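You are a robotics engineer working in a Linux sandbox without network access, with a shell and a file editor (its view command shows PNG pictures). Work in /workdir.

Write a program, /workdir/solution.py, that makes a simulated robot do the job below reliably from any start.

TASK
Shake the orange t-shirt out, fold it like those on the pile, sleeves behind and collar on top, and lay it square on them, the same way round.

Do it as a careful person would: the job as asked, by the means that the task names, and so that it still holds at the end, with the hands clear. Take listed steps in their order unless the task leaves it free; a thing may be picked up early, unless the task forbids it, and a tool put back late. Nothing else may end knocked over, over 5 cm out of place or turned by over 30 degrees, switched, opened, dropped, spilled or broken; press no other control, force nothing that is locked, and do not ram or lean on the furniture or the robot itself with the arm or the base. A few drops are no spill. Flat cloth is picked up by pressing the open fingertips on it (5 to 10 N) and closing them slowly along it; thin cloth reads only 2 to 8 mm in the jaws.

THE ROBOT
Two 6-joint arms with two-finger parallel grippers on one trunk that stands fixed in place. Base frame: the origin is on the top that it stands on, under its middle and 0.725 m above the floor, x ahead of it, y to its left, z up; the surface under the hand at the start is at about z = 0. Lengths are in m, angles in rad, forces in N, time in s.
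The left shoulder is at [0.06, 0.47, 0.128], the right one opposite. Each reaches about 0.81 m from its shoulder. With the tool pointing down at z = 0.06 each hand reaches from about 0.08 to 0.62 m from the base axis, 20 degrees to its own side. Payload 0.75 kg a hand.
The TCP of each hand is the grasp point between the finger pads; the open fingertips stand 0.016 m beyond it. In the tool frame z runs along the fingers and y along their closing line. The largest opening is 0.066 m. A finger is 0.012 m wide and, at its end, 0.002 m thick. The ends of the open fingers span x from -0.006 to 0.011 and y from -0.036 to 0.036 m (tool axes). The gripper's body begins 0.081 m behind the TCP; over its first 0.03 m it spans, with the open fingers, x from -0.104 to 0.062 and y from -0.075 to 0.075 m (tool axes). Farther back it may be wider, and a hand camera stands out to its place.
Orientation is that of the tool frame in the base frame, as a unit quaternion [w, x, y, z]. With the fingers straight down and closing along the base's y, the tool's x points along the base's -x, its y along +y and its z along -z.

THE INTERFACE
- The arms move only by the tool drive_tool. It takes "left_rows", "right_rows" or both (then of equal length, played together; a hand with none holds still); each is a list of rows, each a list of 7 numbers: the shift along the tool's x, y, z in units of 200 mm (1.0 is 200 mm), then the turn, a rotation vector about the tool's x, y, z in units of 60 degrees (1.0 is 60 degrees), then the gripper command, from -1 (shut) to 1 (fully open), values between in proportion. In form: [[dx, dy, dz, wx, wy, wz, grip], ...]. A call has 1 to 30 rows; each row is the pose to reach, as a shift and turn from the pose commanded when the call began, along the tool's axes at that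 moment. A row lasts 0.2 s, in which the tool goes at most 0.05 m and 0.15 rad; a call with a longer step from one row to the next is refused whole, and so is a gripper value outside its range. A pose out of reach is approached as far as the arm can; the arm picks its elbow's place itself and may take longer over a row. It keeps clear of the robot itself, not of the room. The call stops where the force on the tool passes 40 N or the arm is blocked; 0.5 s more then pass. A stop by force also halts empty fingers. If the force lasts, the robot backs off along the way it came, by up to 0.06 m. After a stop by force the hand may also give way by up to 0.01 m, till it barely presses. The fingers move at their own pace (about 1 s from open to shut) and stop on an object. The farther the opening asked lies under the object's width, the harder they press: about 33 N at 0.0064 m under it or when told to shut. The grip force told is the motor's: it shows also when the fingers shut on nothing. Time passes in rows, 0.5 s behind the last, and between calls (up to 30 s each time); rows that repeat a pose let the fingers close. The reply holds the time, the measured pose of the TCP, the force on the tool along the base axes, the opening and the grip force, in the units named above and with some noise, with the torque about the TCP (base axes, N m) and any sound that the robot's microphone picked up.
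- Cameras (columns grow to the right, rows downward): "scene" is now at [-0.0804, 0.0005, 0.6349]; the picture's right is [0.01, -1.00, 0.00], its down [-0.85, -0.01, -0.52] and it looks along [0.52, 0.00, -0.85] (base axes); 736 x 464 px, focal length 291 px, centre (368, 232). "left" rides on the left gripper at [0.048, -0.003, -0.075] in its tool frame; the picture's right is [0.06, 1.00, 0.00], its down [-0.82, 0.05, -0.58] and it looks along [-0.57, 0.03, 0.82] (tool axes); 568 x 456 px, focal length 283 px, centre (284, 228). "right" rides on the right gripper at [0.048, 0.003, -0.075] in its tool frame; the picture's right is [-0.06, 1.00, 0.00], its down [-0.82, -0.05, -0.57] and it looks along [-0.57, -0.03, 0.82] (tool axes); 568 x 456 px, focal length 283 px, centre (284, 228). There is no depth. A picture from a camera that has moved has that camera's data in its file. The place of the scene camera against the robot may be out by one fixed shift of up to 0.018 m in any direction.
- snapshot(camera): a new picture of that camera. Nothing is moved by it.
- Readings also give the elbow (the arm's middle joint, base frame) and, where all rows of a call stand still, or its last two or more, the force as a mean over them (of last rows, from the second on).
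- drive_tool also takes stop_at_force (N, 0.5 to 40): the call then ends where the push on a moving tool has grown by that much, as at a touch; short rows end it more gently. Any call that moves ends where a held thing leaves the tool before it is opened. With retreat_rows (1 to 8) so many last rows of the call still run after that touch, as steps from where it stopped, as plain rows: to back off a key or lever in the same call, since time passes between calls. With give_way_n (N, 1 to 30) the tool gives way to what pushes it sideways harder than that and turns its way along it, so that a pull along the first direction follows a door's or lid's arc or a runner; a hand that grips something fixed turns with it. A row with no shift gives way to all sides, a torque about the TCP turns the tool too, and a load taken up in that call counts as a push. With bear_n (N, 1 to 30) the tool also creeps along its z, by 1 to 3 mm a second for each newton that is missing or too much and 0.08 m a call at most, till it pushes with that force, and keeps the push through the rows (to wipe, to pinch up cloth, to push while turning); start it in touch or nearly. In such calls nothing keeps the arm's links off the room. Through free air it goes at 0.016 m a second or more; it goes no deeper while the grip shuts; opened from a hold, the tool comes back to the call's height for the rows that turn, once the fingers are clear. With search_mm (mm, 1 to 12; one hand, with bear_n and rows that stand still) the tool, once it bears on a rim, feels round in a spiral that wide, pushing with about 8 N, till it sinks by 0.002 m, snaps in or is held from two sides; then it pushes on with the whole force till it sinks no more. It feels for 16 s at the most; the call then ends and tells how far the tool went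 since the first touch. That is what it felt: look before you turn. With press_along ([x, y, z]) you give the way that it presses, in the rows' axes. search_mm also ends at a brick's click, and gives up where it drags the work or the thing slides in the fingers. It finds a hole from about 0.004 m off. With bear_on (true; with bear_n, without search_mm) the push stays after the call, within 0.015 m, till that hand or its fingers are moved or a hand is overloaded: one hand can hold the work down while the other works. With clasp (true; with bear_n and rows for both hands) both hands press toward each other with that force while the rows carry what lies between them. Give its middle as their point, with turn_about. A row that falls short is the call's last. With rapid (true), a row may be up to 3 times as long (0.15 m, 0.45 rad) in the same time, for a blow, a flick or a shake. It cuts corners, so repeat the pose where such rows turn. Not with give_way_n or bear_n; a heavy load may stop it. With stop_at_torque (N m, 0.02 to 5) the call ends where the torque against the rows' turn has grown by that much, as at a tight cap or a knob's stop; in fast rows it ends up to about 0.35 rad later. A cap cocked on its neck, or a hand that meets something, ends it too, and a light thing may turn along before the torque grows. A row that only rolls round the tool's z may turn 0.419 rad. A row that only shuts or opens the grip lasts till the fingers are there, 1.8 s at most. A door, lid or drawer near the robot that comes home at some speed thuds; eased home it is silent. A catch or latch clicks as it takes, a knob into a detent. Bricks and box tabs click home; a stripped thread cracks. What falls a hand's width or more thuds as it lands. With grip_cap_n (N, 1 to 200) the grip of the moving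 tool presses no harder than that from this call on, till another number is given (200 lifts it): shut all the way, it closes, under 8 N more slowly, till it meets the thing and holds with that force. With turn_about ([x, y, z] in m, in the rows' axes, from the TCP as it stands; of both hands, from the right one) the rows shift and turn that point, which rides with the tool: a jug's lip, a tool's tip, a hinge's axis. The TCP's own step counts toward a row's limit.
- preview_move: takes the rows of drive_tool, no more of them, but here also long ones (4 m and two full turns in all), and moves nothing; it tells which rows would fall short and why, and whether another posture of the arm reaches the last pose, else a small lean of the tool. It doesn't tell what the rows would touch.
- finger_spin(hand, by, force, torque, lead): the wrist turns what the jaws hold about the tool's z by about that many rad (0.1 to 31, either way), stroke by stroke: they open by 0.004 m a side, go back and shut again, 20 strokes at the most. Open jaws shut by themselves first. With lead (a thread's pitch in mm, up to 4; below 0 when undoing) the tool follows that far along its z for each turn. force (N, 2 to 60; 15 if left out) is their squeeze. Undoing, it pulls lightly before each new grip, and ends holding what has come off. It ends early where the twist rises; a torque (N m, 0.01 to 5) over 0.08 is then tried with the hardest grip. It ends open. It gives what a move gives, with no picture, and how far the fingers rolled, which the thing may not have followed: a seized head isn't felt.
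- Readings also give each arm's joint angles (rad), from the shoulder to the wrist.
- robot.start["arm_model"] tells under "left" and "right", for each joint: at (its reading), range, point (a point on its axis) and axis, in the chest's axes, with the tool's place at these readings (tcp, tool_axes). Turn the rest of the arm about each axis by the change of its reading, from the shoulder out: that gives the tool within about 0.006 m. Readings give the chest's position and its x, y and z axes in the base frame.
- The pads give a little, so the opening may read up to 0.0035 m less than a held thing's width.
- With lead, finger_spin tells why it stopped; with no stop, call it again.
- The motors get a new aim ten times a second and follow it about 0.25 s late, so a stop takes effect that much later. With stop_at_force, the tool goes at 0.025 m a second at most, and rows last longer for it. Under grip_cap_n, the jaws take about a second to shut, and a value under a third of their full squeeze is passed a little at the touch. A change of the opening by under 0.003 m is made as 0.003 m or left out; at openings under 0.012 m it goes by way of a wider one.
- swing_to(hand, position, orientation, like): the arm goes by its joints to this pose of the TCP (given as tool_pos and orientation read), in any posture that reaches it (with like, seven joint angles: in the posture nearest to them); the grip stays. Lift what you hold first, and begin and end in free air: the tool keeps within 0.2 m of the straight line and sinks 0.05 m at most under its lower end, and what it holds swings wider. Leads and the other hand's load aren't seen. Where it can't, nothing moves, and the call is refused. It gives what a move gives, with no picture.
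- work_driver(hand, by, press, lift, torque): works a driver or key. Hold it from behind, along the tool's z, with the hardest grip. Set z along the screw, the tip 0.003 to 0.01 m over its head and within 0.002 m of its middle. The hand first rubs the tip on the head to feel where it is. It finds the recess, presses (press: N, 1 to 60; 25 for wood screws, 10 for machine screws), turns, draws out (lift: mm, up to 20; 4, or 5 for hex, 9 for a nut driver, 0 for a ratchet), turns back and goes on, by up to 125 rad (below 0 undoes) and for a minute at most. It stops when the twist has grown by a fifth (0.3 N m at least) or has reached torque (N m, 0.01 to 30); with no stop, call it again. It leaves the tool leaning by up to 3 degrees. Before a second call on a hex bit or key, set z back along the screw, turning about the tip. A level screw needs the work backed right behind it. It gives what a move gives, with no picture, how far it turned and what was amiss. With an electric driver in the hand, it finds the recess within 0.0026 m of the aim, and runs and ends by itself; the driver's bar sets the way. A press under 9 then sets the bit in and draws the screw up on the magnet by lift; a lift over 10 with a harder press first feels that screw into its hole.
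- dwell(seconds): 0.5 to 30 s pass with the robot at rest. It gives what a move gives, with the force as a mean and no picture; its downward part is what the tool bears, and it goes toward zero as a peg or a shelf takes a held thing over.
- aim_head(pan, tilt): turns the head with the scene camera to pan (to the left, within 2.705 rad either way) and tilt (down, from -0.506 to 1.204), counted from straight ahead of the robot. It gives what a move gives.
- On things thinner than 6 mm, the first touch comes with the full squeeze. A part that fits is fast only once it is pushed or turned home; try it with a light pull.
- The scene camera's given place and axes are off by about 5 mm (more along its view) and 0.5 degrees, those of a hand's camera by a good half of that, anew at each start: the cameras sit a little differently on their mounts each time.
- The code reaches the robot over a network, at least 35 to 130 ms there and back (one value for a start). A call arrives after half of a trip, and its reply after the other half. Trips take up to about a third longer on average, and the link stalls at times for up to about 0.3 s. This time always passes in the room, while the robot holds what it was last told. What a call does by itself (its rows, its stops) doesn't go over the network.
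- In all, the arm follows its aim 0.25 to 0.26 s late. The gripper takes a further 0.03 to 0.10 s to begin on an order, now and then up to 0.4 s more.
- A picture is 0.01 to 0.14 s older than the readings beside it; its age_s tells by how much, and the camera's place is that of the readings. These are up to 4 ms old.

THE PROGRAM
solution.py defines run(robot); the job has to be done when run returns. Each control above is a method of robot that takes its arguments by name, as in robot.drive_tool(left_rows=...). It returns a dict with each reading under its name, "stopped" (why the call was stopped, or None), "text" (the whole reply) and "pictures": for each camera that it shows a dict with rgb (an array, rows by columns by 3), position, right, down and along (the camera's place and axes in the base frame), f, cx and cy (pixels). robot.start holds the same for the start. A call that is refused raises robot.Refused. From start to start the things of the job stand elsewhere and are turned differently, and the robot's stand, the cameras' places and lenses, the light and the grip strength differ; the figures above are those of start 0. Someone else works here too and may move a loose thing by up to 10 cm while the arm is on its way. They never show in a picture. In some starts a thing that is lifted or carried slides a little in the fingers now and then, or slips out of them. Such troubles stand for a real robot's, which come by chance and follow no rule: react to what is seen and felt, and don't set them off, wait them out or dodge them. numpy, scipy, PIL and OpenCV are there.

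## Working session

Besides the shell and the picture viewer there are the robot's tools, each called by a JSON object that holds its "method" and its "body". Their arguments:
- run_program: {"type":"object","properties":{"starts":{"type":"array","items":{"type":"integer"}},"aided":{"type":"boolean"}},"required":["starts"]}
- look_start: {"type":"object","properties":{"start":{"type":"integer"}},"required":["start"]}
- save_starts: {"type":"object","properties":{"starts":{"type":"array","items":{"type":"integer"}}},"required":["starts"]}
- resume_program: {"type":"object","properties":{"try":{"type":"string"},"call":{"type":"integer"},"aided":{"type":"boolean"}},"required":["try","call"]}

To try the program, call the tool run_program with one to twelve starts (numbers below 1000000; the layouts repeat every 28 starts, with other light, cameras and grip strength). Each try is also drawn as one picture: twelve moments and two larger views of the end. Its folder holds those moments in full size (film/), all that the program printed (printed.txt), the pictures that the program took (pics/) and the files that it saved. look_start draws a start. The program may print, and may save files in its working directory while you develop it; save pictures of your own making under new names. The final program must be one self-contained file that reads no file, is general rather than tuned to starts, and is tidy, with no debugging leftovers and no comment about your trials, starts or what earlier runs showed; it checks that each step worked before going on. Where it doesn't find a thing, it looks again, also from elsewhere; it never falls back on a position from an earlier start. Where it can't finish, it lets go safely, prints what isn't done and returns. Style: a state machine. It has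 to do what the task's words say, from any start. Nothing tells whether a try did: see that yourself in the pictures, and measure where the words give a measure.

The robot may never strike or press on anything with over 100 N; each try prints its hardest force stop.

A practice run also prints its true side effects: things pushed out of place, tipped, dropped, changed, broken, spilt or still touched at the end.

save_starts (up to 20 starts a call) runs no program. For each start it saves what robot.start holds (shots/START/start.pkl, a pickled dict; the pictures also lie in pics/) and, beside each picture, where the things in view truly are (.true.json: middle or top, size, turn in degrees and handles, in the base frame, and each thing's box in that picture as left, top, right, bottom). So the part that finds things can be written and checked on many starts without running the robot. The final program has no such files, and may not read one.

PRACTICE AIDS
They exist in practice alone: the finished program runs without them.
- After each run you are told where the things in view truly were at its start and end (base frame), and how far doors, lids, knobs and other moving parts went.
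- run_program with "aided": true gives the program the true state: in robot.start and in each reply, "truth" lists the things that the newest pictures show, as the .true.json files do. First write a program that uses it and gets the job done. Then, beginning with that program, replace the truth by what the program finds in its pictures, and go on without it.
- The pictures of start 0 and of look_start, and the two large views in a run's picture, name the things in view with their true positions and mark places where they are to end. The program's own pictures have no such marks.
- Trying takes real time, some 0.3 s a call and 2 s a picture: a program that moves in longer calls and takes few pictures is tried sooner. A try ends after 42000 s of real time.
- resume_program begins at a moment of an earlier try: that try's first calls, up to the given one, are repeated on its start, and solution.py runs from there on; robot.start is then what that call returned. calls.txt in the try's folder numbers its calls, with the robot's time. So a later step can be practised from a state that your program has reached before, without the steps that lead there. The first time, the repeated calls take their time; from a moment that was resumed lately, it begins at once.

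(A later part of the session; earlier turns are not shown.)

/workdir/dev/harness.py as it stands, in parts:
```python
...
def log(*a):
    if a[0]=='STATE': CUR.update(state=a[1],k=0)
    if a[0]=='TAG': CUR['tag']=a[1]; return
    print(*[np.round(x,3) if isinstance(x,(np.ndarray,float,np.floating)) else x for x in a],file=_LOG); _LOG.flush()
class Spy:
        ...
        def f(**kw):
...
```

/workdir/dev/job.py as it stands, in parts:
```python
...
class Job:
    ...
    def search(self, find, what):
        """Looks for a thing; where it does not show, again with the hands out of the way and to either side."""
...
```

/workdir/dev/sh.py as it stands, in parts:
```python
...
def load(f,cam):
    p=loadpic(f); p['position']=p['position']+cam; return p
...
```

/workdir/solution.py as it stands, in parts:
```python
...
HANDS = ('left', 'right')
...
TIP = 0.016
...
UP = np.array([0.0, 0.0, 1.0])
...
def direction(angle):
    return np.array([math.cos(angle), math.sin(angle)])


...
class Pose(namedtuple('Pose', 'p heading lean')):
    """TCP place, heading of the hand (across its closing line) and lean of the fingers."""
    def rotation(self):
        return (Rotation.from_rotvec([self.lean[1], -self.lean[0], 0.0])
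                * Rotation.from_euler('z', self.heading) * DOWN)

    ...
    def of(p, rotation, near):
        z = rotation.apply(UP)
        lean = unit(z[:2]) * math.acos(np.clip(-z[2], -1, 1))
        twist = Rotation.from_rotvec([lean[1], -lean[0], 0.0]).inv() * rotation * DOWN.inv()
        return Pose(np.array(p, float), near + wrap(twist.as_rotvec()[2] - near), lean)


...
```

View /workdir/dev/o.png

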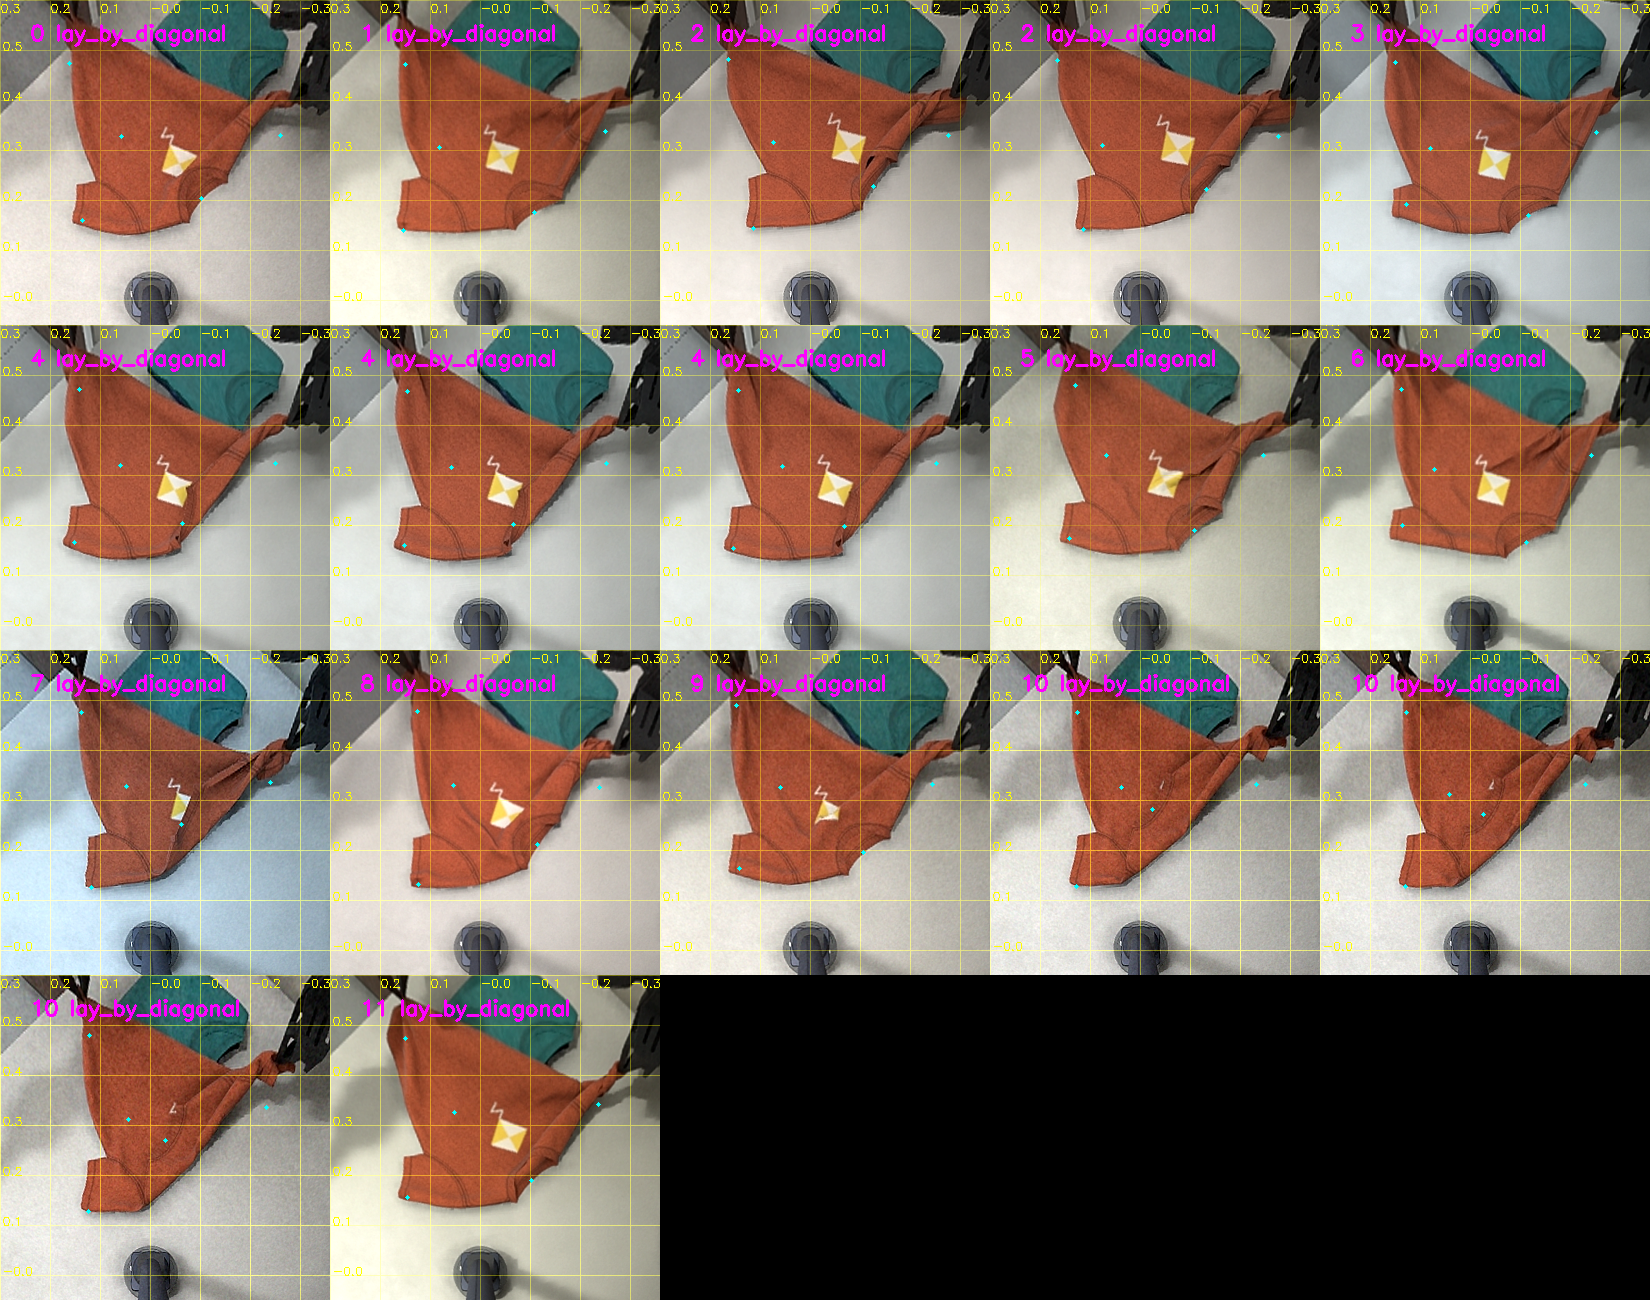

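```bash
cd /workdir/dev; cat > sho.py <<'EOF'
"""sho.py run: the shoulder hold against the true neck"""
import pickle,numpy as np,math,sys,glob,re
exec(open('/workdir/dev/lib.py').read())
for run in sys.argv[1:]:
  for s in sorted(int(d.split('start')[1]) for d in glob.glob(f'/workdir/runs/{run}_start*')):
    rec=pickle.load(open(f'/workdir/runs/{run}_start{s}/rec.pkl','rb')); L=open(f'/workdir/runs/{run}_start{s}/log.txt').read().split('\n')
    last={}
    for r in rec:
        last.update(r[3]); r[3].update(last)
    num=lambda l:int(re.search(r'#(\d+)',l)[1])-1
    ks=[i for i,l in enumerate(L) if l.startswith('SHOULDER')]
    if not ks: continue
    k=ks[-1]; f=[float(x) for x in re.findall(r'-?\d+\.\d*',L[k])]; yaw=math.radians(f[1]); org=np.array(f[2:4])
    snap=num([l for l in L[:k] if ' snap ' in l][-1]); O=lambda i:[x for x in rec[i][3]['truth'] if 'orange' in x['name']][0]
    b=[num(l) for l in L[k:] if 'bear_n' in l]
    if not b: continue
    def tip(i,h):
        q=rec[i][3]; P=Pose.of(q[h+'_tool_pos'],Rotation.from_quat(np.roll(q[h+'_orientation'],-1)),0); return P.p+TIP*P.rotation().apply(UP),P
    A=np.array([direction(yaw-math.pi/2),direction(yaw)]); nk=np.array(O(snap)['neck'][:2]); t,P=tip(b[0],'right')
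    out=f"{run} {s:2d} yaw {f[1]:.0f} est-neck {(1e3*A@(org-nk)).round()} tip-neck {(1e3*A@(t[:2]-nk)).round()} z {t[2]*1e3:.0f} w {rec[b[0]][3]['right_width']} lean {P.lean.round(2)}"
    for j,l in enumerate(L[k:]):
        if l.startswith('HELD'):
            i=num([l for l in L[:k+j] if ' snap ' in l][-1]); t,P=tip(i,'right'); a=math.radians(62); B=np.array([direction(a-math.pi/2),direction(a)])
            out+=f" | held {(1e3*B@(np.array(O(i)['neck'][:2])-t[:2])).round()}"
        if l.startswith('STRIP') and 'neck' in l: out+=' strip neck '+l.split('neck')[1].split()[0]; break
    print(out)
EOF
python3 sho.py 018 019; RES=0.0012 COLS=6 python3 fr.py 019 'take_strip' strip >/dev/null
```

```text
018 12 yaw 215 est-neck [-5. 11.] tip-neck [ 90. -36.] z -2 w 0.0036 lean [ 0.01 -0.01]
018 14 yaw 220 est-neck [-7. 12.] tip-neck [ 89. -36.] z 2 w 0.0033 lean [0.02 0.  ]
018 15 yaw 200 est-neck [ 4. 11.] tip-neck [101. -35.] z 6 w 0.0028 lean [0.01 0.  ]
018 16 yaw 200 est-neck [3. 9.] tip-neck [101. -41.] z 4 w 0.0042 lean [0.01 0.  ]
018 17 yaw 201 est-neck [2. 9.] tip-neck [ 97. -42.] z 3 w 0.0032 lean [0.01 0.  ]
018 19 yaw 211 est-neck [-4. 13.] tip-neck [ 92. -34.] z 5 w 0.008 lean [0.01 0.  ]
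018 20 yaw 214 est-neck [-33. 143.] tip-neck [68. 33.] z 5 w 0.002 lean [0.01 0.05]
018 21 yaw 210 est-neck [-2. 24.] tip-neck [ 94. -25.] z 5 w 0.0029 lean [0.01 0.01]
018 22 yaw 201 est-neck [2. 7.] tip-neck [ 97. -41.] z 4 w 0.0034 lean [ 0.01 -0.  ]
018 23 yaw 210 est-neck [-0. 23.] tip-neck [ 95. -20.] z 6 w 0.0 lean [0.01 0.03]
019  0 yaw 223 est-neck [-2. 11.] tip-neck [ 97. -45.] z 1 w 0.0037 lean [0.02 0.  ] | held [ 75. -39.] | held [ 74. -41.] strip neck 0.019
019  1 yaw 211 est-neck [1. 9.] tip-neck [100. -53.] z 3 w 0.0033 lean [0.01 0.01] | held [ 95. -38.] | held [ 92. -42.] strip neck 0.002
019  2 yaw 220 est-neck [0. 8.] tip-neck [100. -50.] z 5 w 0.0082 lean [0.02 0.01] | held [ 93. -35.] | held [ 92. -36.] strip neck 0.013
019  3 yaw 209 est-neck [-1.  9.] tip-neck [ 99. -47.] z -0 w 0.0044 lean [0.02 0.  ] | held [ 87. -41.] strip neck -0.003
019  5 yaw 211 est-neck [1. 9.] tip-neck [100. -50.] z 2 w 0.0082 lean [0.02 0.01] | held [ 94. -39.] strip neck 0.012
019  6 yaw 203 est-neck [-1.  7.] tip-neck [ 98. -52.] z 4 w 0.0023 lean [0.01 0.01] | held [ 96. -47.] strip neck 0.002
019  7 yaw 217 est-neck [36. 60.] tip-neck [135.   4.] z 1 w 0.0031 lean [0.02 0.  ] | held [156. -15.] | held [160. -24.] | held [158. -31.] strip neck -0.009
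019  8 yaw 227 est-neck [-2. 11.] tip-neck [ 95. -44.] z -1 w 0.0039 lean [ 0.01 -0.  ] | held [ 88. -30.] | held [ 85. -33.] strip neck 0.009
019  9 yaw 220 est-neck [-1. 10.] tip-neck [ 98. -47.] z 2 w 0.0033 lean [0.02 0.  ] | held [ 74. -37.] | held [ 75. -42.] strip neck -0.009
019 11 yaw 216 est-neck [-1.  8.] tip-neck [ 99. -49.] z 4 w 0.0034 lean [0.02 0.01] | held [ 90. -38.] | held [ 89. -36.] strip neck -0.006
```

View /workdir/dev/o.png

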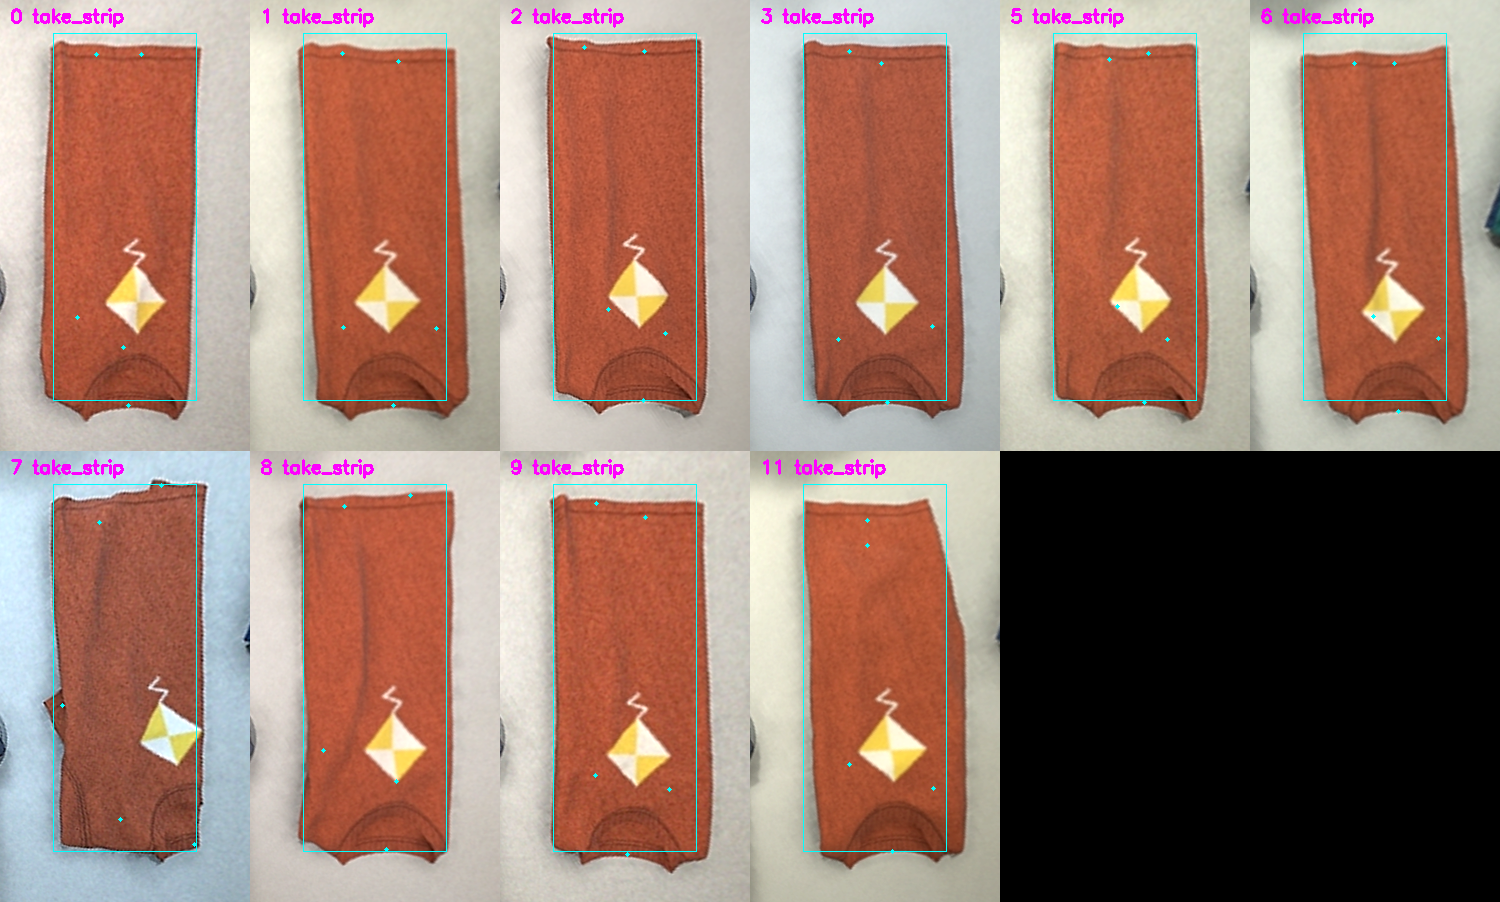

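```bash
cd /workdir/dev; RES=0.0012 COLS=6 python3 fr.py 019 'fold_sides' strip 0,2,5,8,9,3,6,1 >/dev/null; cp o.png o1.png;  RES=0.0012 COLS=5 BOX="(0.05,0.4),(-0.26,0.2)" python3 sh.py 019 take_shoulder 0,1,2,3,5,6,7,8,9,11
```

```text
(no output)
```

View /workdir/dev/o1.png

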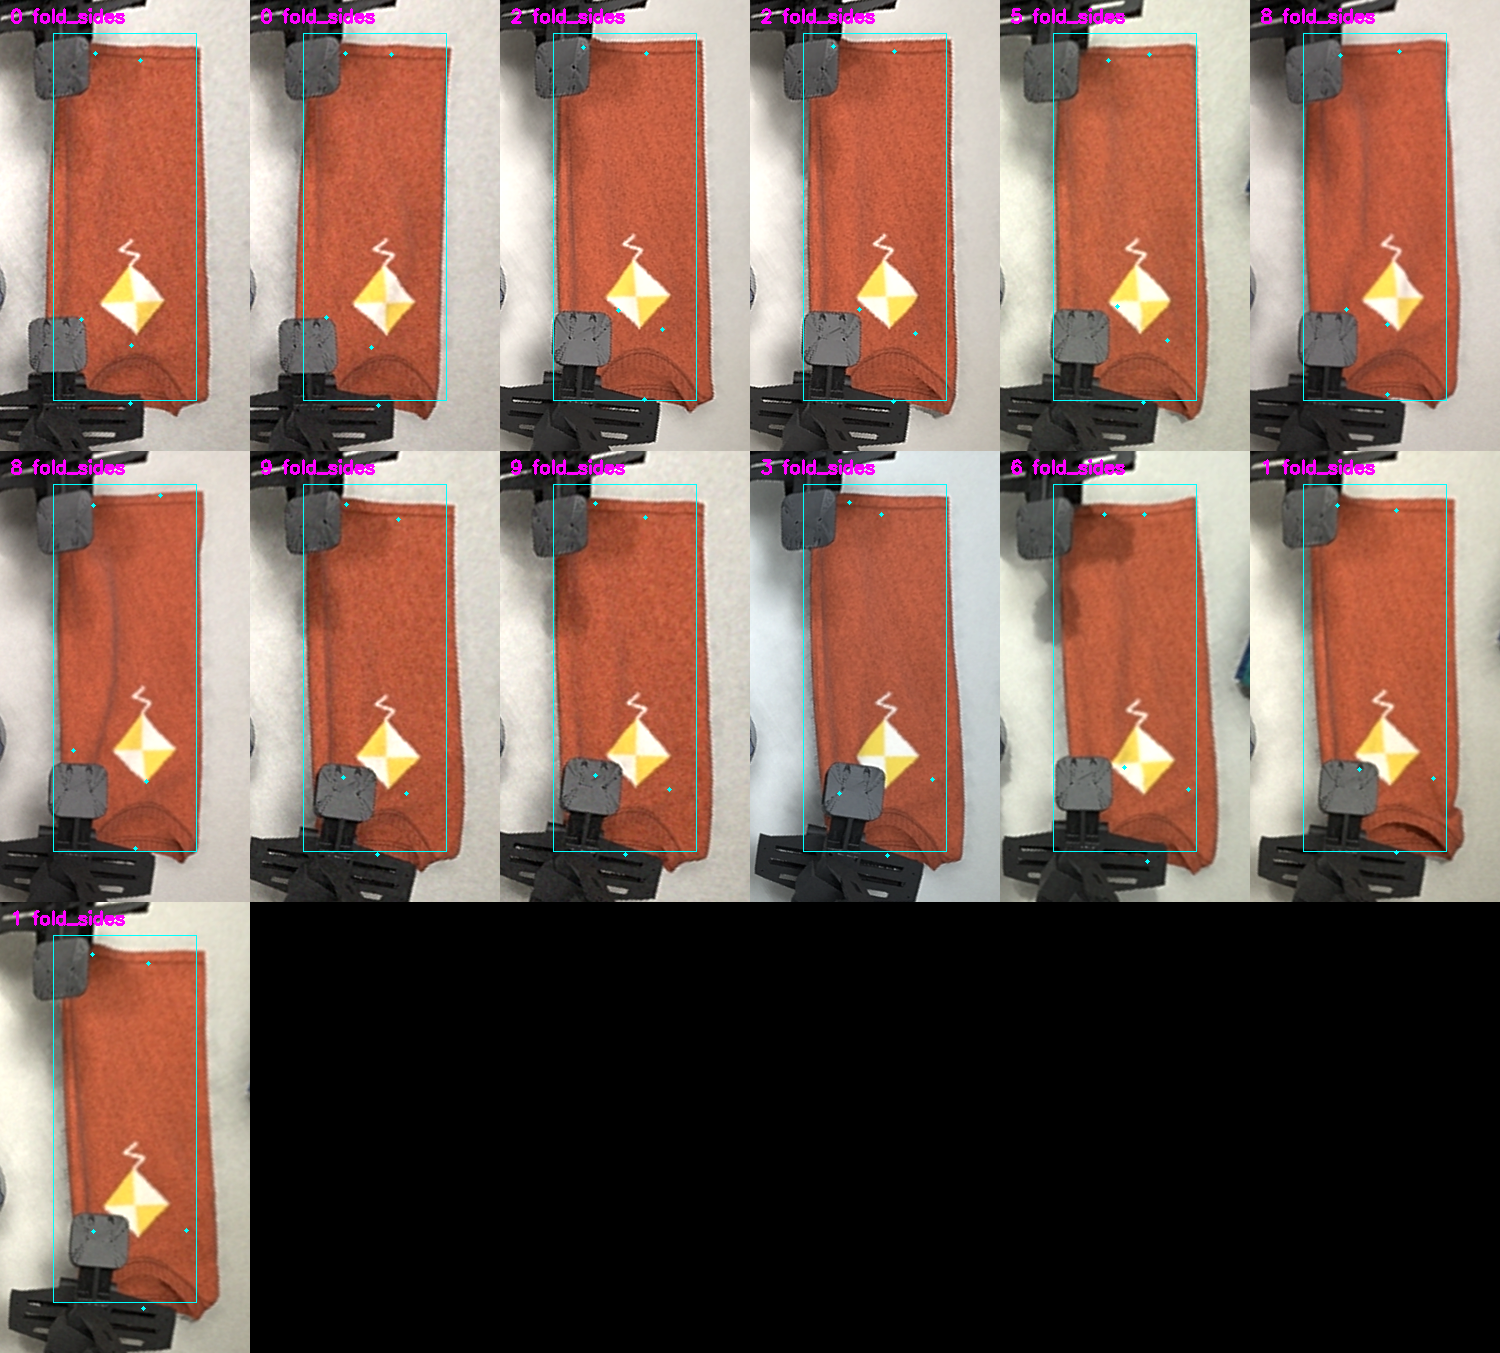

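View /workdir/dev/o.png

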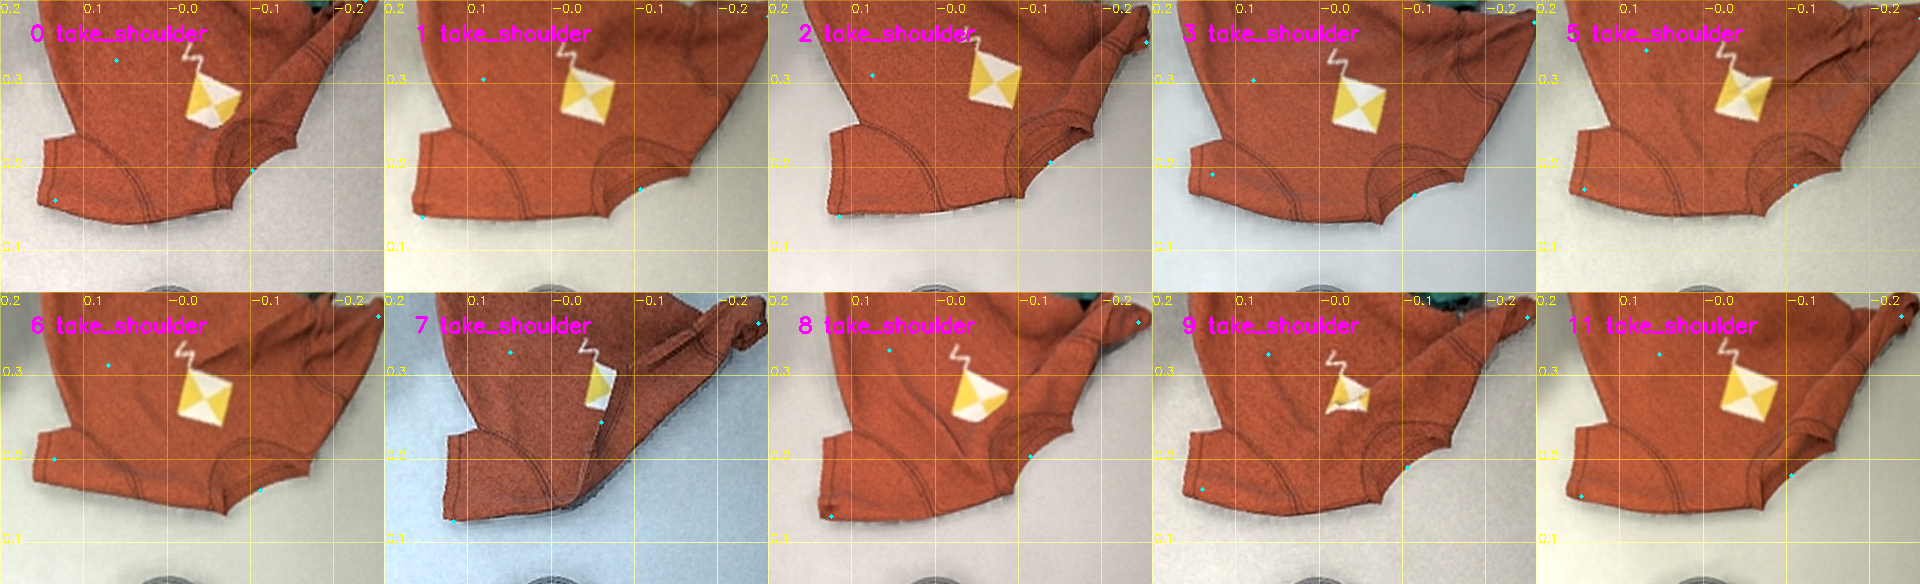

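```bash
cd /workdir/dev; python3 - <<'EOF'
import cv2,glob,numpy as np
ims=[]
for s in (0,2,3,5,6,8,9):
    f=sorted(glob.glob(f'/workdir/runs/019_start{s}/pics/*_left.png'))[-1]; im=cv2.imread(f)[60:360]; im=np.clip(im*(215/np.percentile(im,85)),0,255).astype('u1'); cv2.putText(im,str(s),(10,30),0,1,(255,0,255),2); ims.append(im)
ims+= [cv2.imread('/workdir/start0/pics/000_right.png')[156:456], cv2.imread('/workdir/start0/pics/000_left.png')[156:456]]
cv2.imwrite('o.png',np.vstack([np.hstack(ims[i:i+3]) for i in (0,3,6)]))
EOF
python3 hang.py 018 | awk '/==/{print; n=0; next} {n++; if(n<=2) print}'; ls ../runs | cut -d_ -f1 | uniq -c | tr '\n' ' '; for r in ../runs/0*; do n=$(ls $r/pics 2>/dev/null| grep -c "_right.png"); [ $n -gt 1 ] && echo $r $n; done
```

```text
== 12
  z 4 R-L [97, 8, -6] neck [-7, -213, 2] B,A [29, 199, 1] [-54, 197, 4] C,D [59, -127, 9] [-41, -116, 1] top 0.026
  z 252 R-L [100, -2, 9] neck [-1, -31, 59] B,A [54, -4, 71] [-54, 3, 52] C,D [29, -18, 104] [-3, 10, 113] top 0.281
== 14
  z 8 R-L [92, 7, -8] neck [-18, -209, 2] B,A [21, 175, 2] [-46, 211, 2] C,D [62, -122, 20] [-18, -107, 6] top 0.041
  z 260 R-L [90, -1, 9] neck [17, -27, 53] B,A [61, 29, 91] [-58, 34, 75] C,D [11, 11, 78] [54, 14, 118] top 0.285
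== 15
  z 8 R-L [108, 6, -1] neck [-1, -215, 2] B,A [32, 202, 2] [-42, 205, 2] C,D [51, -139, 8] [-13, -88, 3] top 0.028
  z 254 R-L [109, -3, 9] neck [3, -54, 61] B,A [55, 16, 65] [-63, 6, 51] C,D [11, -22, 108] [17, 10, 102] top 0.275
== 16
  z 7 R-L [95, 5, -3] neck [-7, -218, 3] B,A [26, 191, 1] [-38, 208, 2] C,D [41, -132, 7] [-3, -103, 1] top 0.029
  z 252 R-L [97, -5, 13] neck [9, -14, 50] B,A [68, 13, 77] [-46, 8, 41] C,D [20, -2, 113] [46, 28, 101] top 0.277
== 17
  z 8 R-L [72, 7, -4] neck [-9, -214, 2] B,A [-21, 161, 2] [-25, 197, 2] C,D [56, -129, 12] [-38, -106, 1] top 0.031
  z 254 R-L [73, -2, 9] neck [45, -33, 55] B,A [10, 20, 102] [-2, 23, 78] C,D [33, -14, 94] [21, 10, 93] top 0.282
== 19
  z 8 R-L [102, 1, -4] neck [-18, -206, 2] B,A [43, 206, 2] [-37, 204, 2] C,D [19, -148, 9] [-9, -86, 6] top 0.025
  z 252 R-L [104, -5, 10] neck [-21, -28, 62] B,A [68, 20, 65] [-61, 4, 43] C,D [10, 2, 106] [23, 30, 116] top 0.273
== 20
  z 8 R-L [60, 3, -4] neck [11, -186, 2] B,A [-41, 203, 2] [12, 198, 15] C,D [-91, -130, 24] [75, -115, 16] top 0.032
  z 252 R-L [68, -6, 8] neck [-32, -28, 56] B,A [-66, 8, 55] [6, 33, 80] C,D [-57, -26, 124] [49, -4, 113] top 0.278
== 21
  z 7 R-L [99, 0, -1] neck [-15, -209, 2] B,A [36, 201, 2] [-40, 217, 2] C,D [46, -129, 14] [-37, -97, 6] top 0.024
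  z 253 R-L [103, -9, 12] neck [13, -30, 63] B,A [50, 4, 66] [-37, 12, 45] C,D [30, -22, 121] [-2, 28, 105] top 0.279
== 22
  z 6 R-L [82, 5, 0] neck [-7, -209, 2] B,A [20, 201, 2] [-74, 191, 1] C,D [62, -115, 10] [-38, -103, 1] top 0.029
  z 256 R-L [88, -3, 3] neck [-30, -13, 76] B,A [54, 6, 56] [-89, 15, 42] C,D [35, -16, 136] [4, 14, 114] top 0.278
== 23
  z 8 R-L [90, 4, -4] neck [-25, -205, 2] B,A [26, 202, 2] [-41, 203, 1] C,D [-2, -148, 10] [-17, -113, 1] top 0.027
  z 253 R-L [100, -5, 16] neck [8, -5, 59] B,A [63, 5, 82] [-45, -2, 48] C,D [13, 10, 95] [31, 27, 108] top 0.282
      1 002       1 004       4 005      12 006       4 007      12 008      12 009      12 010       1 011       1 012      12 013      12 014      12 015      12 016      12 017      12 018      12 019 ../runs/004_start0 3
../runs/005_start0 2
../runs/005_start1 2
../runs/005_start12 2
../runs/005_start4 2
../runs/006_start0 4
../runs/006_start1 4
../runs/006_start10 4
../runs/006_start11 4
../runs/006_start2 4
../runs/006_start3 4
../runs/006_start4 4
../runs/006_start5 4
../runs/006_start6 4
../runs/006_start7 4
../runs/006_start8 4
../runs/006_start9 4
../runs/007_start2 5
../runs/007_start3 5
```

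View /workdir/dev/o.png

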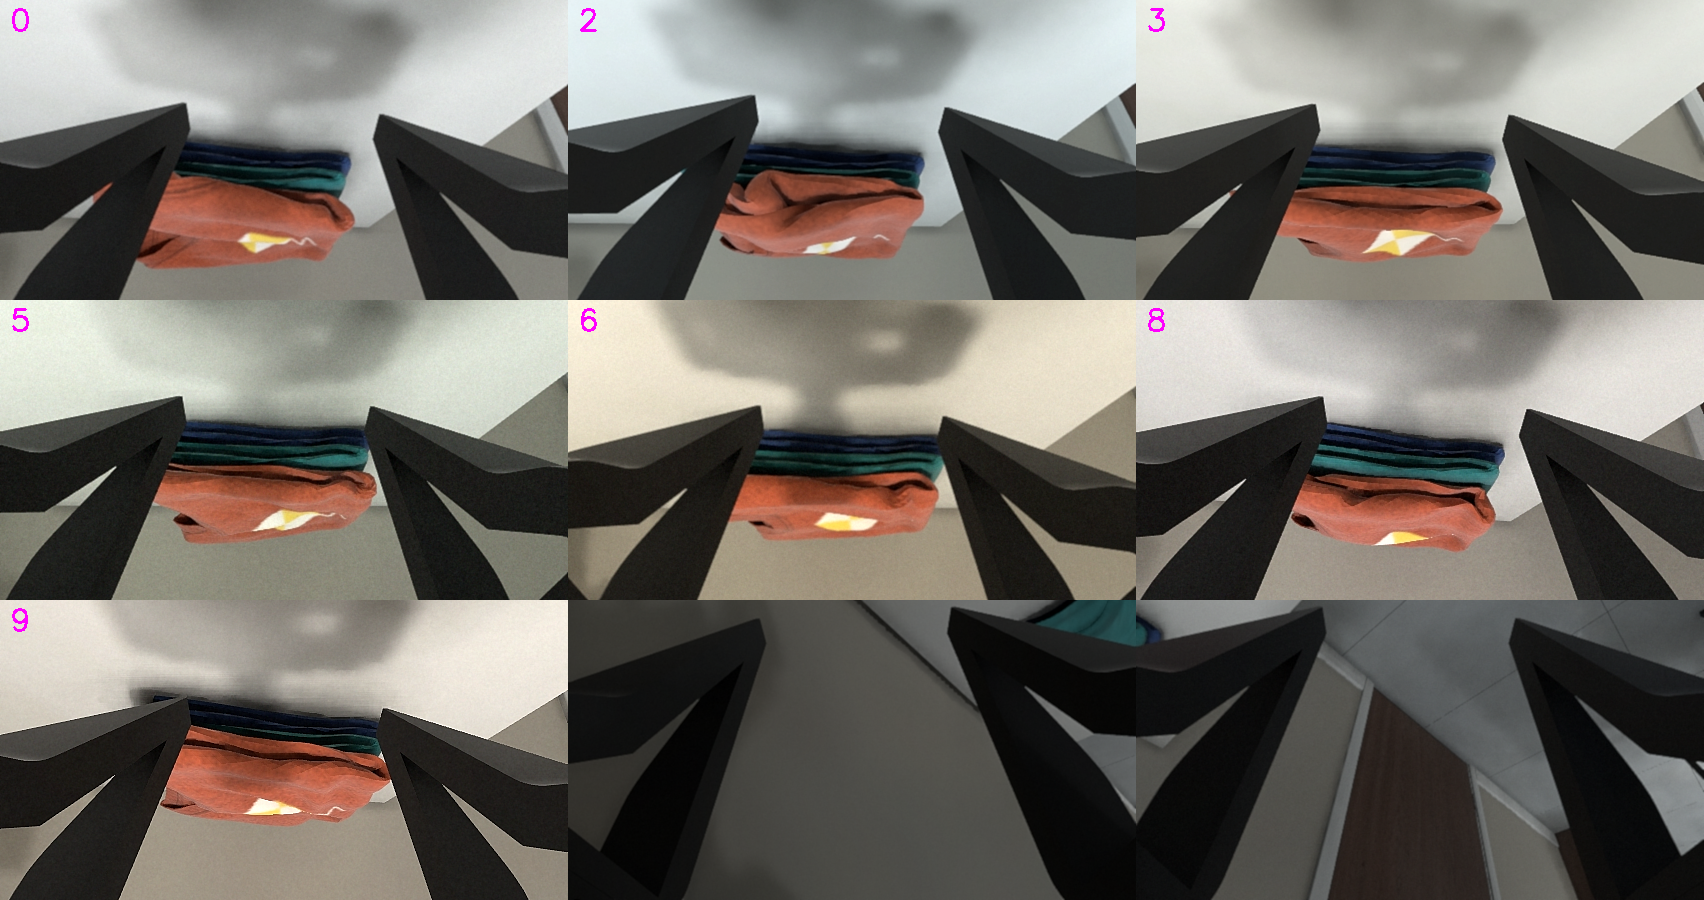

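```bash
cd /workdir/dev; grep -B2 -A1 -E "snap (right|left)" ../runs/006_start0/log.txt | cut -c1-170; ls ../runs/006_start0/pics | grep png | tr '\n' ' '; python3 - <<'EOF'
import cv2,glob,numpy as np
ims=[]
for s in (0,1):
  for h in('right','left'):
    for f in sorted(glob.glob(f'/workdir/runs/006_start{s}/pics/*_{h}.png'))[1:]:
        im=cv2.resize(cv2.imread(f),None,fx=.5,fy=.5); cv2.putText(im,f[-13:],(10,30),0,.7,(255,0,255),2); ims.append(im)
while len(ims)%6: ims.append(ims[0]*0)
cv2.imwrite('o.png',np.vstack([np.hstack(ims[i:i+6]) for i in range(0,len(ims),6)]))
EOF
cat util.py
```

```text
    left cmd [0.24 0.   0.5 ] at [0.2343, -0.0013, 0.4898] rot err 2.1 F [-3.2, 8.9, -9.2] w 0.0048 3.8
snap scene call 6 [([[0.224, -0.028, 0.209], [0.282, -0.023, 0.247], [0.303, -0.053, 0.295], [0.234, -0.106, 0.225]], [0.262, -0.069, 0.325], 0.12)]
snap right call 7 [([[0.212, -0.021, 0.21], [0.272, -0.019, 0.245], [0.294, -0.048, 0.292], [0.222, -0.1, 0.224]], [0.256, -0.065, 0.324], 0.12)]
drive 1 {'rapid': True} clock 12.3 real 22.5 stopped None
    right cmd [ 0.183 -0.106  0.238] at [0.1845, -0.1145, 0.2275] rot err 1.9 F [-2.5, -5.7, -1.8] w 0.066 0.0
snap right call 9 [([[0.199, -0.006, 0.211], [0.259, -0.002, 0.245], [0.289, -0.032, 0.29], [0.215, -0.081, 0.221]], [0.253, -0.056, 0.322], 0.13)]
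drive 3 {} clock 13.6 real 43.2 stopped None
    right cmd [ 0.214 -0.016  0.23 ] at [0.2109, -0.0206, 0.2208] rot err 1.7 F [-4.7, -7.4, 0.8] w 0.066 0.0
snap right call 11 [([[0.215, 0.016, 0.21], [0.273, 0.005, 0.247], [0.293, -0.033, 0.291], [0.235, -0.008, 0.222]], [0.256, -0.051, 0.322], 0.11)]
drive 1 {} clock 15.2 real 55.5 stopped None
--
    right cmd [ 0.24 -0.05  0.66] at [0.2231, -0.02, 0.5571] rot err 3.1 F [-2.9, -7.8, -9.1] w 0.0 23.5
snap scene call 18 [([[0.222, 0.118, 0.002], [0.246, 0.087, 0.001], [0.308, 0.084, 0.001], [0.223, -0.018, 0.001]], [0.297, 0.047, 0.007], 0.18)]
snap left call 19 [([[0.222, 0.118, 0.002], [0.246, 0.087, 0.001], [0.308, 0.084, 0.001], [0.223, -0.018, 0.001]], [0.297, 0.047, 0.007], 0.18)]
drive 2 {'rapid': True} clock 25.6 real 6.6 stopped None
    left cmd [0.212 0.157 0.056] at [0.2159, 0.133, 0.1288] rot err 4.5 F [-1.4, 5.9, -0.2] w 0.0653 0.0
snap left call 21 [([[0.222, 0.118, 0.002], [0.246, 0.087, 0.001], [0.308, 0.084, 0.001], [0.223, -0.018, 0.001]], [0.297, 0.047, 0.007], 0.18)]
drive 3 {} clock 26.9 real 14.5 stopped None
    left cmd [0.248 0.083 0.008] at [0.2494, 0.0606, 0.0768] rot err 4.7 F [-2.1, 5.6, 3.2] w 0.0653 0.1
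snap left call 23 [([[0.222, 0.118, 0.002], [0.246, 0.087, 0.001], [0.308, 0.084, 0.001], [0.223, -0.018, 0.001]], [0.298, 0.047, 0.007], 0.18)]
drive 1 {} clock 32.5 real 236.7 stopped None
000_left.png 000_right.png 000_scene.png 007_scene.png 008_right.png 010_right.png 012_right.png 014_scene.png 020_scene.png 021_left.png 023_left.png 025_left.png 028_scene.png 030_scene.png 032_scene.png 038_scene.png import pickle, json, cv2, numpy as np
def loadpic(path):
    im=cv2.cvtColor(cv2.imread(path),cv2.COLOR_BGR2RGB)
    j=json.load(open(path[:-4]+'.json'))
    p={k:(np.array(v) if isinstance(v,list) else v) for k,v in j.items()}
    p['rgb']=im
    return p
def proj(p,X):
    d=np.asarray(X,float)-p['position']
    z=d@p['along']
    return np.stack([p['cx']+p['f']*(d@p['right'])/z,p['cy']+p['f']*(d@p['down'])/z],-1),z
def unproj(p,uv,z=0):
    uv=np.asarray(uv,float)
    r=((uv[...,0:1]-p['cx'])*p['right']+(uv[...,1:2]-p['cy'])*p['down'])/p['f']+p['along']
    return p['position']+r*((z-p['position'][2])/r[...,2:3])
def top(p,z=0,x=(-0.3,0.8),y=(-0.7,0.7),res=0.002,grid=True):
    xs=np.arange(x[1],x[0],-res); ys=np.arange(y[1],y[0],-res)
    X=np.stack(np.broadcast_arrays(xs[:,None],ys[None,:],z),-1)
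    uv,d=proj(p,X); uv[d<=0]=-10
    im=cv2.remap(p['rgb'],uv[...,0].astype('f4')-.5,uv[...,1].astype('f4')-.5,cv2.INTER_CUBIC)
    im=cv2.cvtColor(im,cv2.COLOR_RGB2BGR)
    if grid:
        o=im.copy()
        for g in np.arange(-1,1.01,0.1):
            r=int(round((x[1]-g)/res)); c=int(round((y[1]-g)/res))
            cv2.line(o,(0,r),(im.shape[1],r),(0,255,255),1); cv2.line(o,(c,0),(c,im.shape[0]),(0,255,255),1)
        im=cv2.addWeighted(im,.8,o,.2,0)
        for g in np.arange(-1,1.01,0.1):
            r=int(round((x[1]-g)/res)); c=int(round((y[1]-g)/res))
            cv2.putText(im,f'{g:.1f}',(2,r),0,.4,(0,255,255),1); cv2.putText(im,f'{g:.1f}',(c,12),0,.4,(0,255,255),1)
    return im
```

View /workdir/dev/o.png

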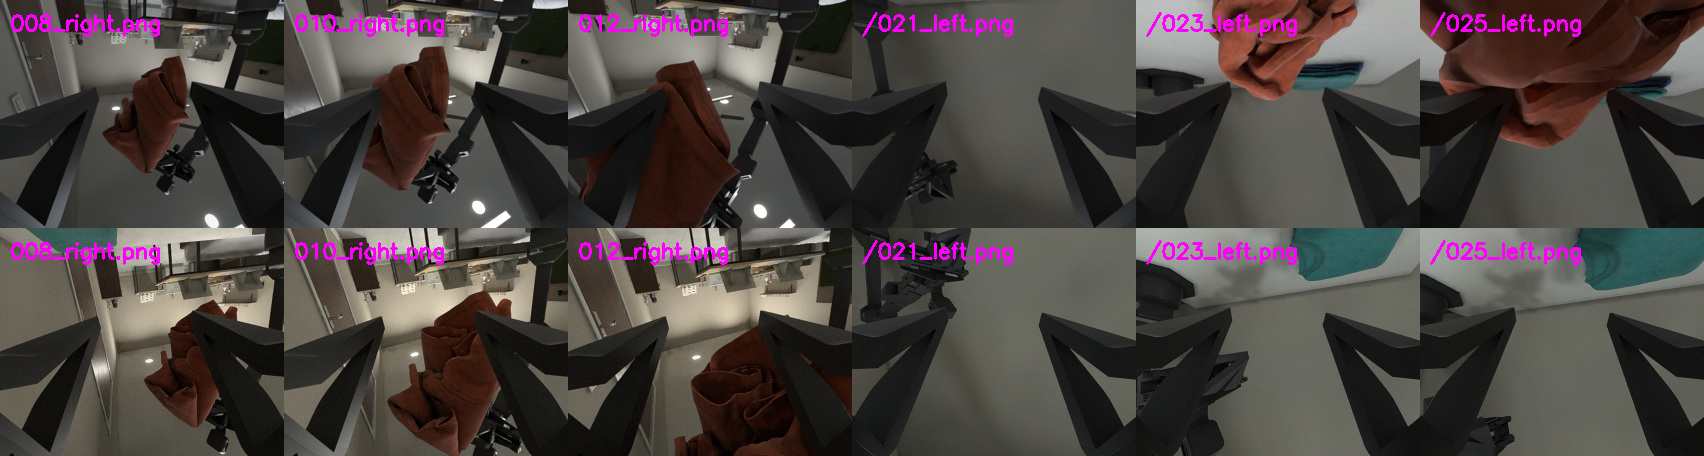

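```bash
cd /workdir/dev; cat > div.py <<'EOF'
import pickle,numpy as np,math,sys,glob,re
exec(open('/workdir/dev/lib.py').read())
for run in sys.argv[1:]:
  rows=[]
  for s in sorted(int(d.split('start')[1]) for d in glob.glob(f'/workdir/runs/{run}_start*')):
    rec=pickle.load(open(f'/workdir/runs/{run}_start{s}/rec.pkl','rb')); txt=open(f'/workdir/runs/{run}_start{s}/log.txt').read()
    if 'hangP' not in txt: continue
    last={}
    for r in rec:
        last.update({a:b for a,b in r[3].items() if a!='truth'}); r[3].update(last)
    k=max(i for i,r in enumerate(rec) if 'bear_n' in r[1]); k0=max(i for i,r in enumerate(rec[:k]) if r[0]=='snapshot' and r[1]['camera']=='scene')
    yaw=float(re.findall(r'STRIP \[.*?\] (\S+)',txt)[-1]); out=[]
    for i,r in list(enumerate(rec))[k0:]:
        if r[0]!='snapshot' or r[1]['camera']!='scene': continue
        q=rec[k][3] if i==k0 else r[3]
        if q['left_width']>.015: continue
        P={h:Pose.of(q[h+'_tool_pos'],Rotation.from_quat(np.roll(q[h+'_orientation'],-1)),0) for h in HANDS}
        T={h:q.p+TIP*q.rotation().apply(UP) for h,q in P.items()}; c=(T['left']+T['right'])/2
        a=math.radians(yaw if c[0]<.3 else 46); A=np.array([[math.sin(a),-math.cos(a),0],[math.cos(a),math.sin(a),0],[0,0,1]])
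        o=[x for x in (r[3].get('truth') or []) if 'orange' in x['name']][0]; l=lambda p:1e3*A@(np.array(p)-(c[0],c[1],0))
        out.append((1e3*A@(T['right']-T['left']),l(o['neck']),(l(o['own_corners'][0])+l(o['own_corners'][1]))/2))
    d=[o[1][0]-o[2][0]-(out[0][1][0]-out[0][2][0]) for o in out[1:]]; m=[(o[1][0]+o[2][0]-out[0][1][0]-out[0][2][0])/2 for o in out[1:]]
    print(run,s,'pinch R-L',out[0][0].round(),'neck0',out[0][1][0].round(),'div',np.round(d),'common',np.round(m),'dz',[round(o[0][2]) for o in out[1:]],'ds',[round(o[0][1]) for o in out[1:]],'taut',[round(o[0][0]-out[0][0][0]) for o in out[1:]])
EOF
python3 div.py 017 018 019
```

```text
018 12 pinch R-L [97.  6. -6.] neck0 -10.0 div [ -1.  -1. -20.] common [ 9. 23.  2.] dz [9, 15, -7] ds [-4, -7, -7] taut [3, 3, 7]
018 14 pinch R-L [92.  5. -8.] neck0 -23.0 div [30. 15. 17.  8.] common [25. 33. 19.  9.] dz [9, 0, -2, -1] ds [-3, -2, -1, -6] taut [-2, 2, 1, 0]
018 15 pinch R-L [108.   4.  -1.] neck0 -5.0 div [10. -1. -5.] common [ 2. 11. -9.] dz [9, 4, -1] ds [-5, -9, -12] taut [1, 0, 5]
018 16 pinch R-L [95.  5. -3.] neck0 -7.0 div [ -1.  -2. -15.] common [16. 20. 16.] dz [13, 5, -3] ds [-5, -5, -1] taut [3, 3, 9]
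018 17 pinch R-L [72.  5. -4.] neck0 -16.0 div [39. 37. 26.  9.] common [41. 48. 19.  1.] dz [9, 6, 1, -19] ds [-5, -7, -8, -17] taut [1, 1, 5, 0]
018 19 pinch R-L [102.   2.  -4.] neck0 -15.0 div [ -9. -21. -18.] common [-1. 13. -9.] dz [10, 8, -10] ds [-3, -5, -6] taut [2, 2, 6]
018 20 pinch R-L [60.  4. -4.] neck0 14.0 div [-33. -42. -64.] common [-29.   9. -22.] dz [8, 5, -6] ds [-5, -9, -6] taut [7, 8, 13]
018 21 pinch R-L [99.  4. -1.] neck0 -8.0 div [  6. -10. -12.  -4.] common [18. 34. 16. -6.] dz [12, 10, -2, -1] ds [-5, -8, -8, -18] taut [5, 2, 11, 2]
018 22 pinch R-L [82.  3. -0.] neck0 -11.0 div [-25. -37. -54. -66.] common [-7. 26.  4. -4.] dz [3, 8, -3, -30] ds [-5, -6, -12, -13] taut [6, 5, 10, 2]
018 23 pinch R-L [90.  4. -4.] neck0 -25.0 div [ 16. -24. -11.] common [25. 33. 24.] dz [16, 2, -8] ds [-6, -3, -6] taut [10, 10, 12]
019 0 pinch R-L [90.  2. -7.] neck0 19.0 div [  8.   1. -13.] common [ 0. 31. -3.] dz [8, 15, -9] ds [-7, -7, -5] taut [1, 1, 5]
019 2 pinch R-L [83. -0. -1.] neck0 14.0 div [24. 16. 32. 28.] common [ 5. 35. 14. -2.] dz [6, 11, -11, -6] ds [-7, 0, 2, -2] taut [7, 7, 6, 4]
019 3 pinch R-L [91.  1. -6.] neck0 -2.0 div [28. 35. 21.] common [28. 44.  9.] dz [11, 14, -15] ds [-8, -1, 0] taut [3, 8, 8]
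019 5 pinch R-L [81.  0. -8.] neck0 15.0 div [ 9. 16.  7.] common [ -1.   6. -17.] dz [8, 16, -5] ds [-6, -9, 2] taut [8, 14, 11]
019 6 pinch R-L [90.  2. -6.] neck0 1.0 div [ -9. -13.  -4.] common [-9.  4.  5.] dz [2, 4, -7] ds [-9, -2, 0] taut [10, 16, 19]
019 8 pinch R-L [85. -0. -6.] neck0 16.0 div [19. 15.  5.] common [ 2. 19.  3.] dz [6, 17, -1] ds [-2, -4, -3] taut [6, 10, 13]
019 9 pinch R-L [93. -4. -5.] neck0 -9.0 div [16. -1. 18. 20.] common [11. 23. 12. -1.] dz [12, 21, -3, -12] ds [-3, 1, 2, 2] taut [6, 4, 9, -2]
```

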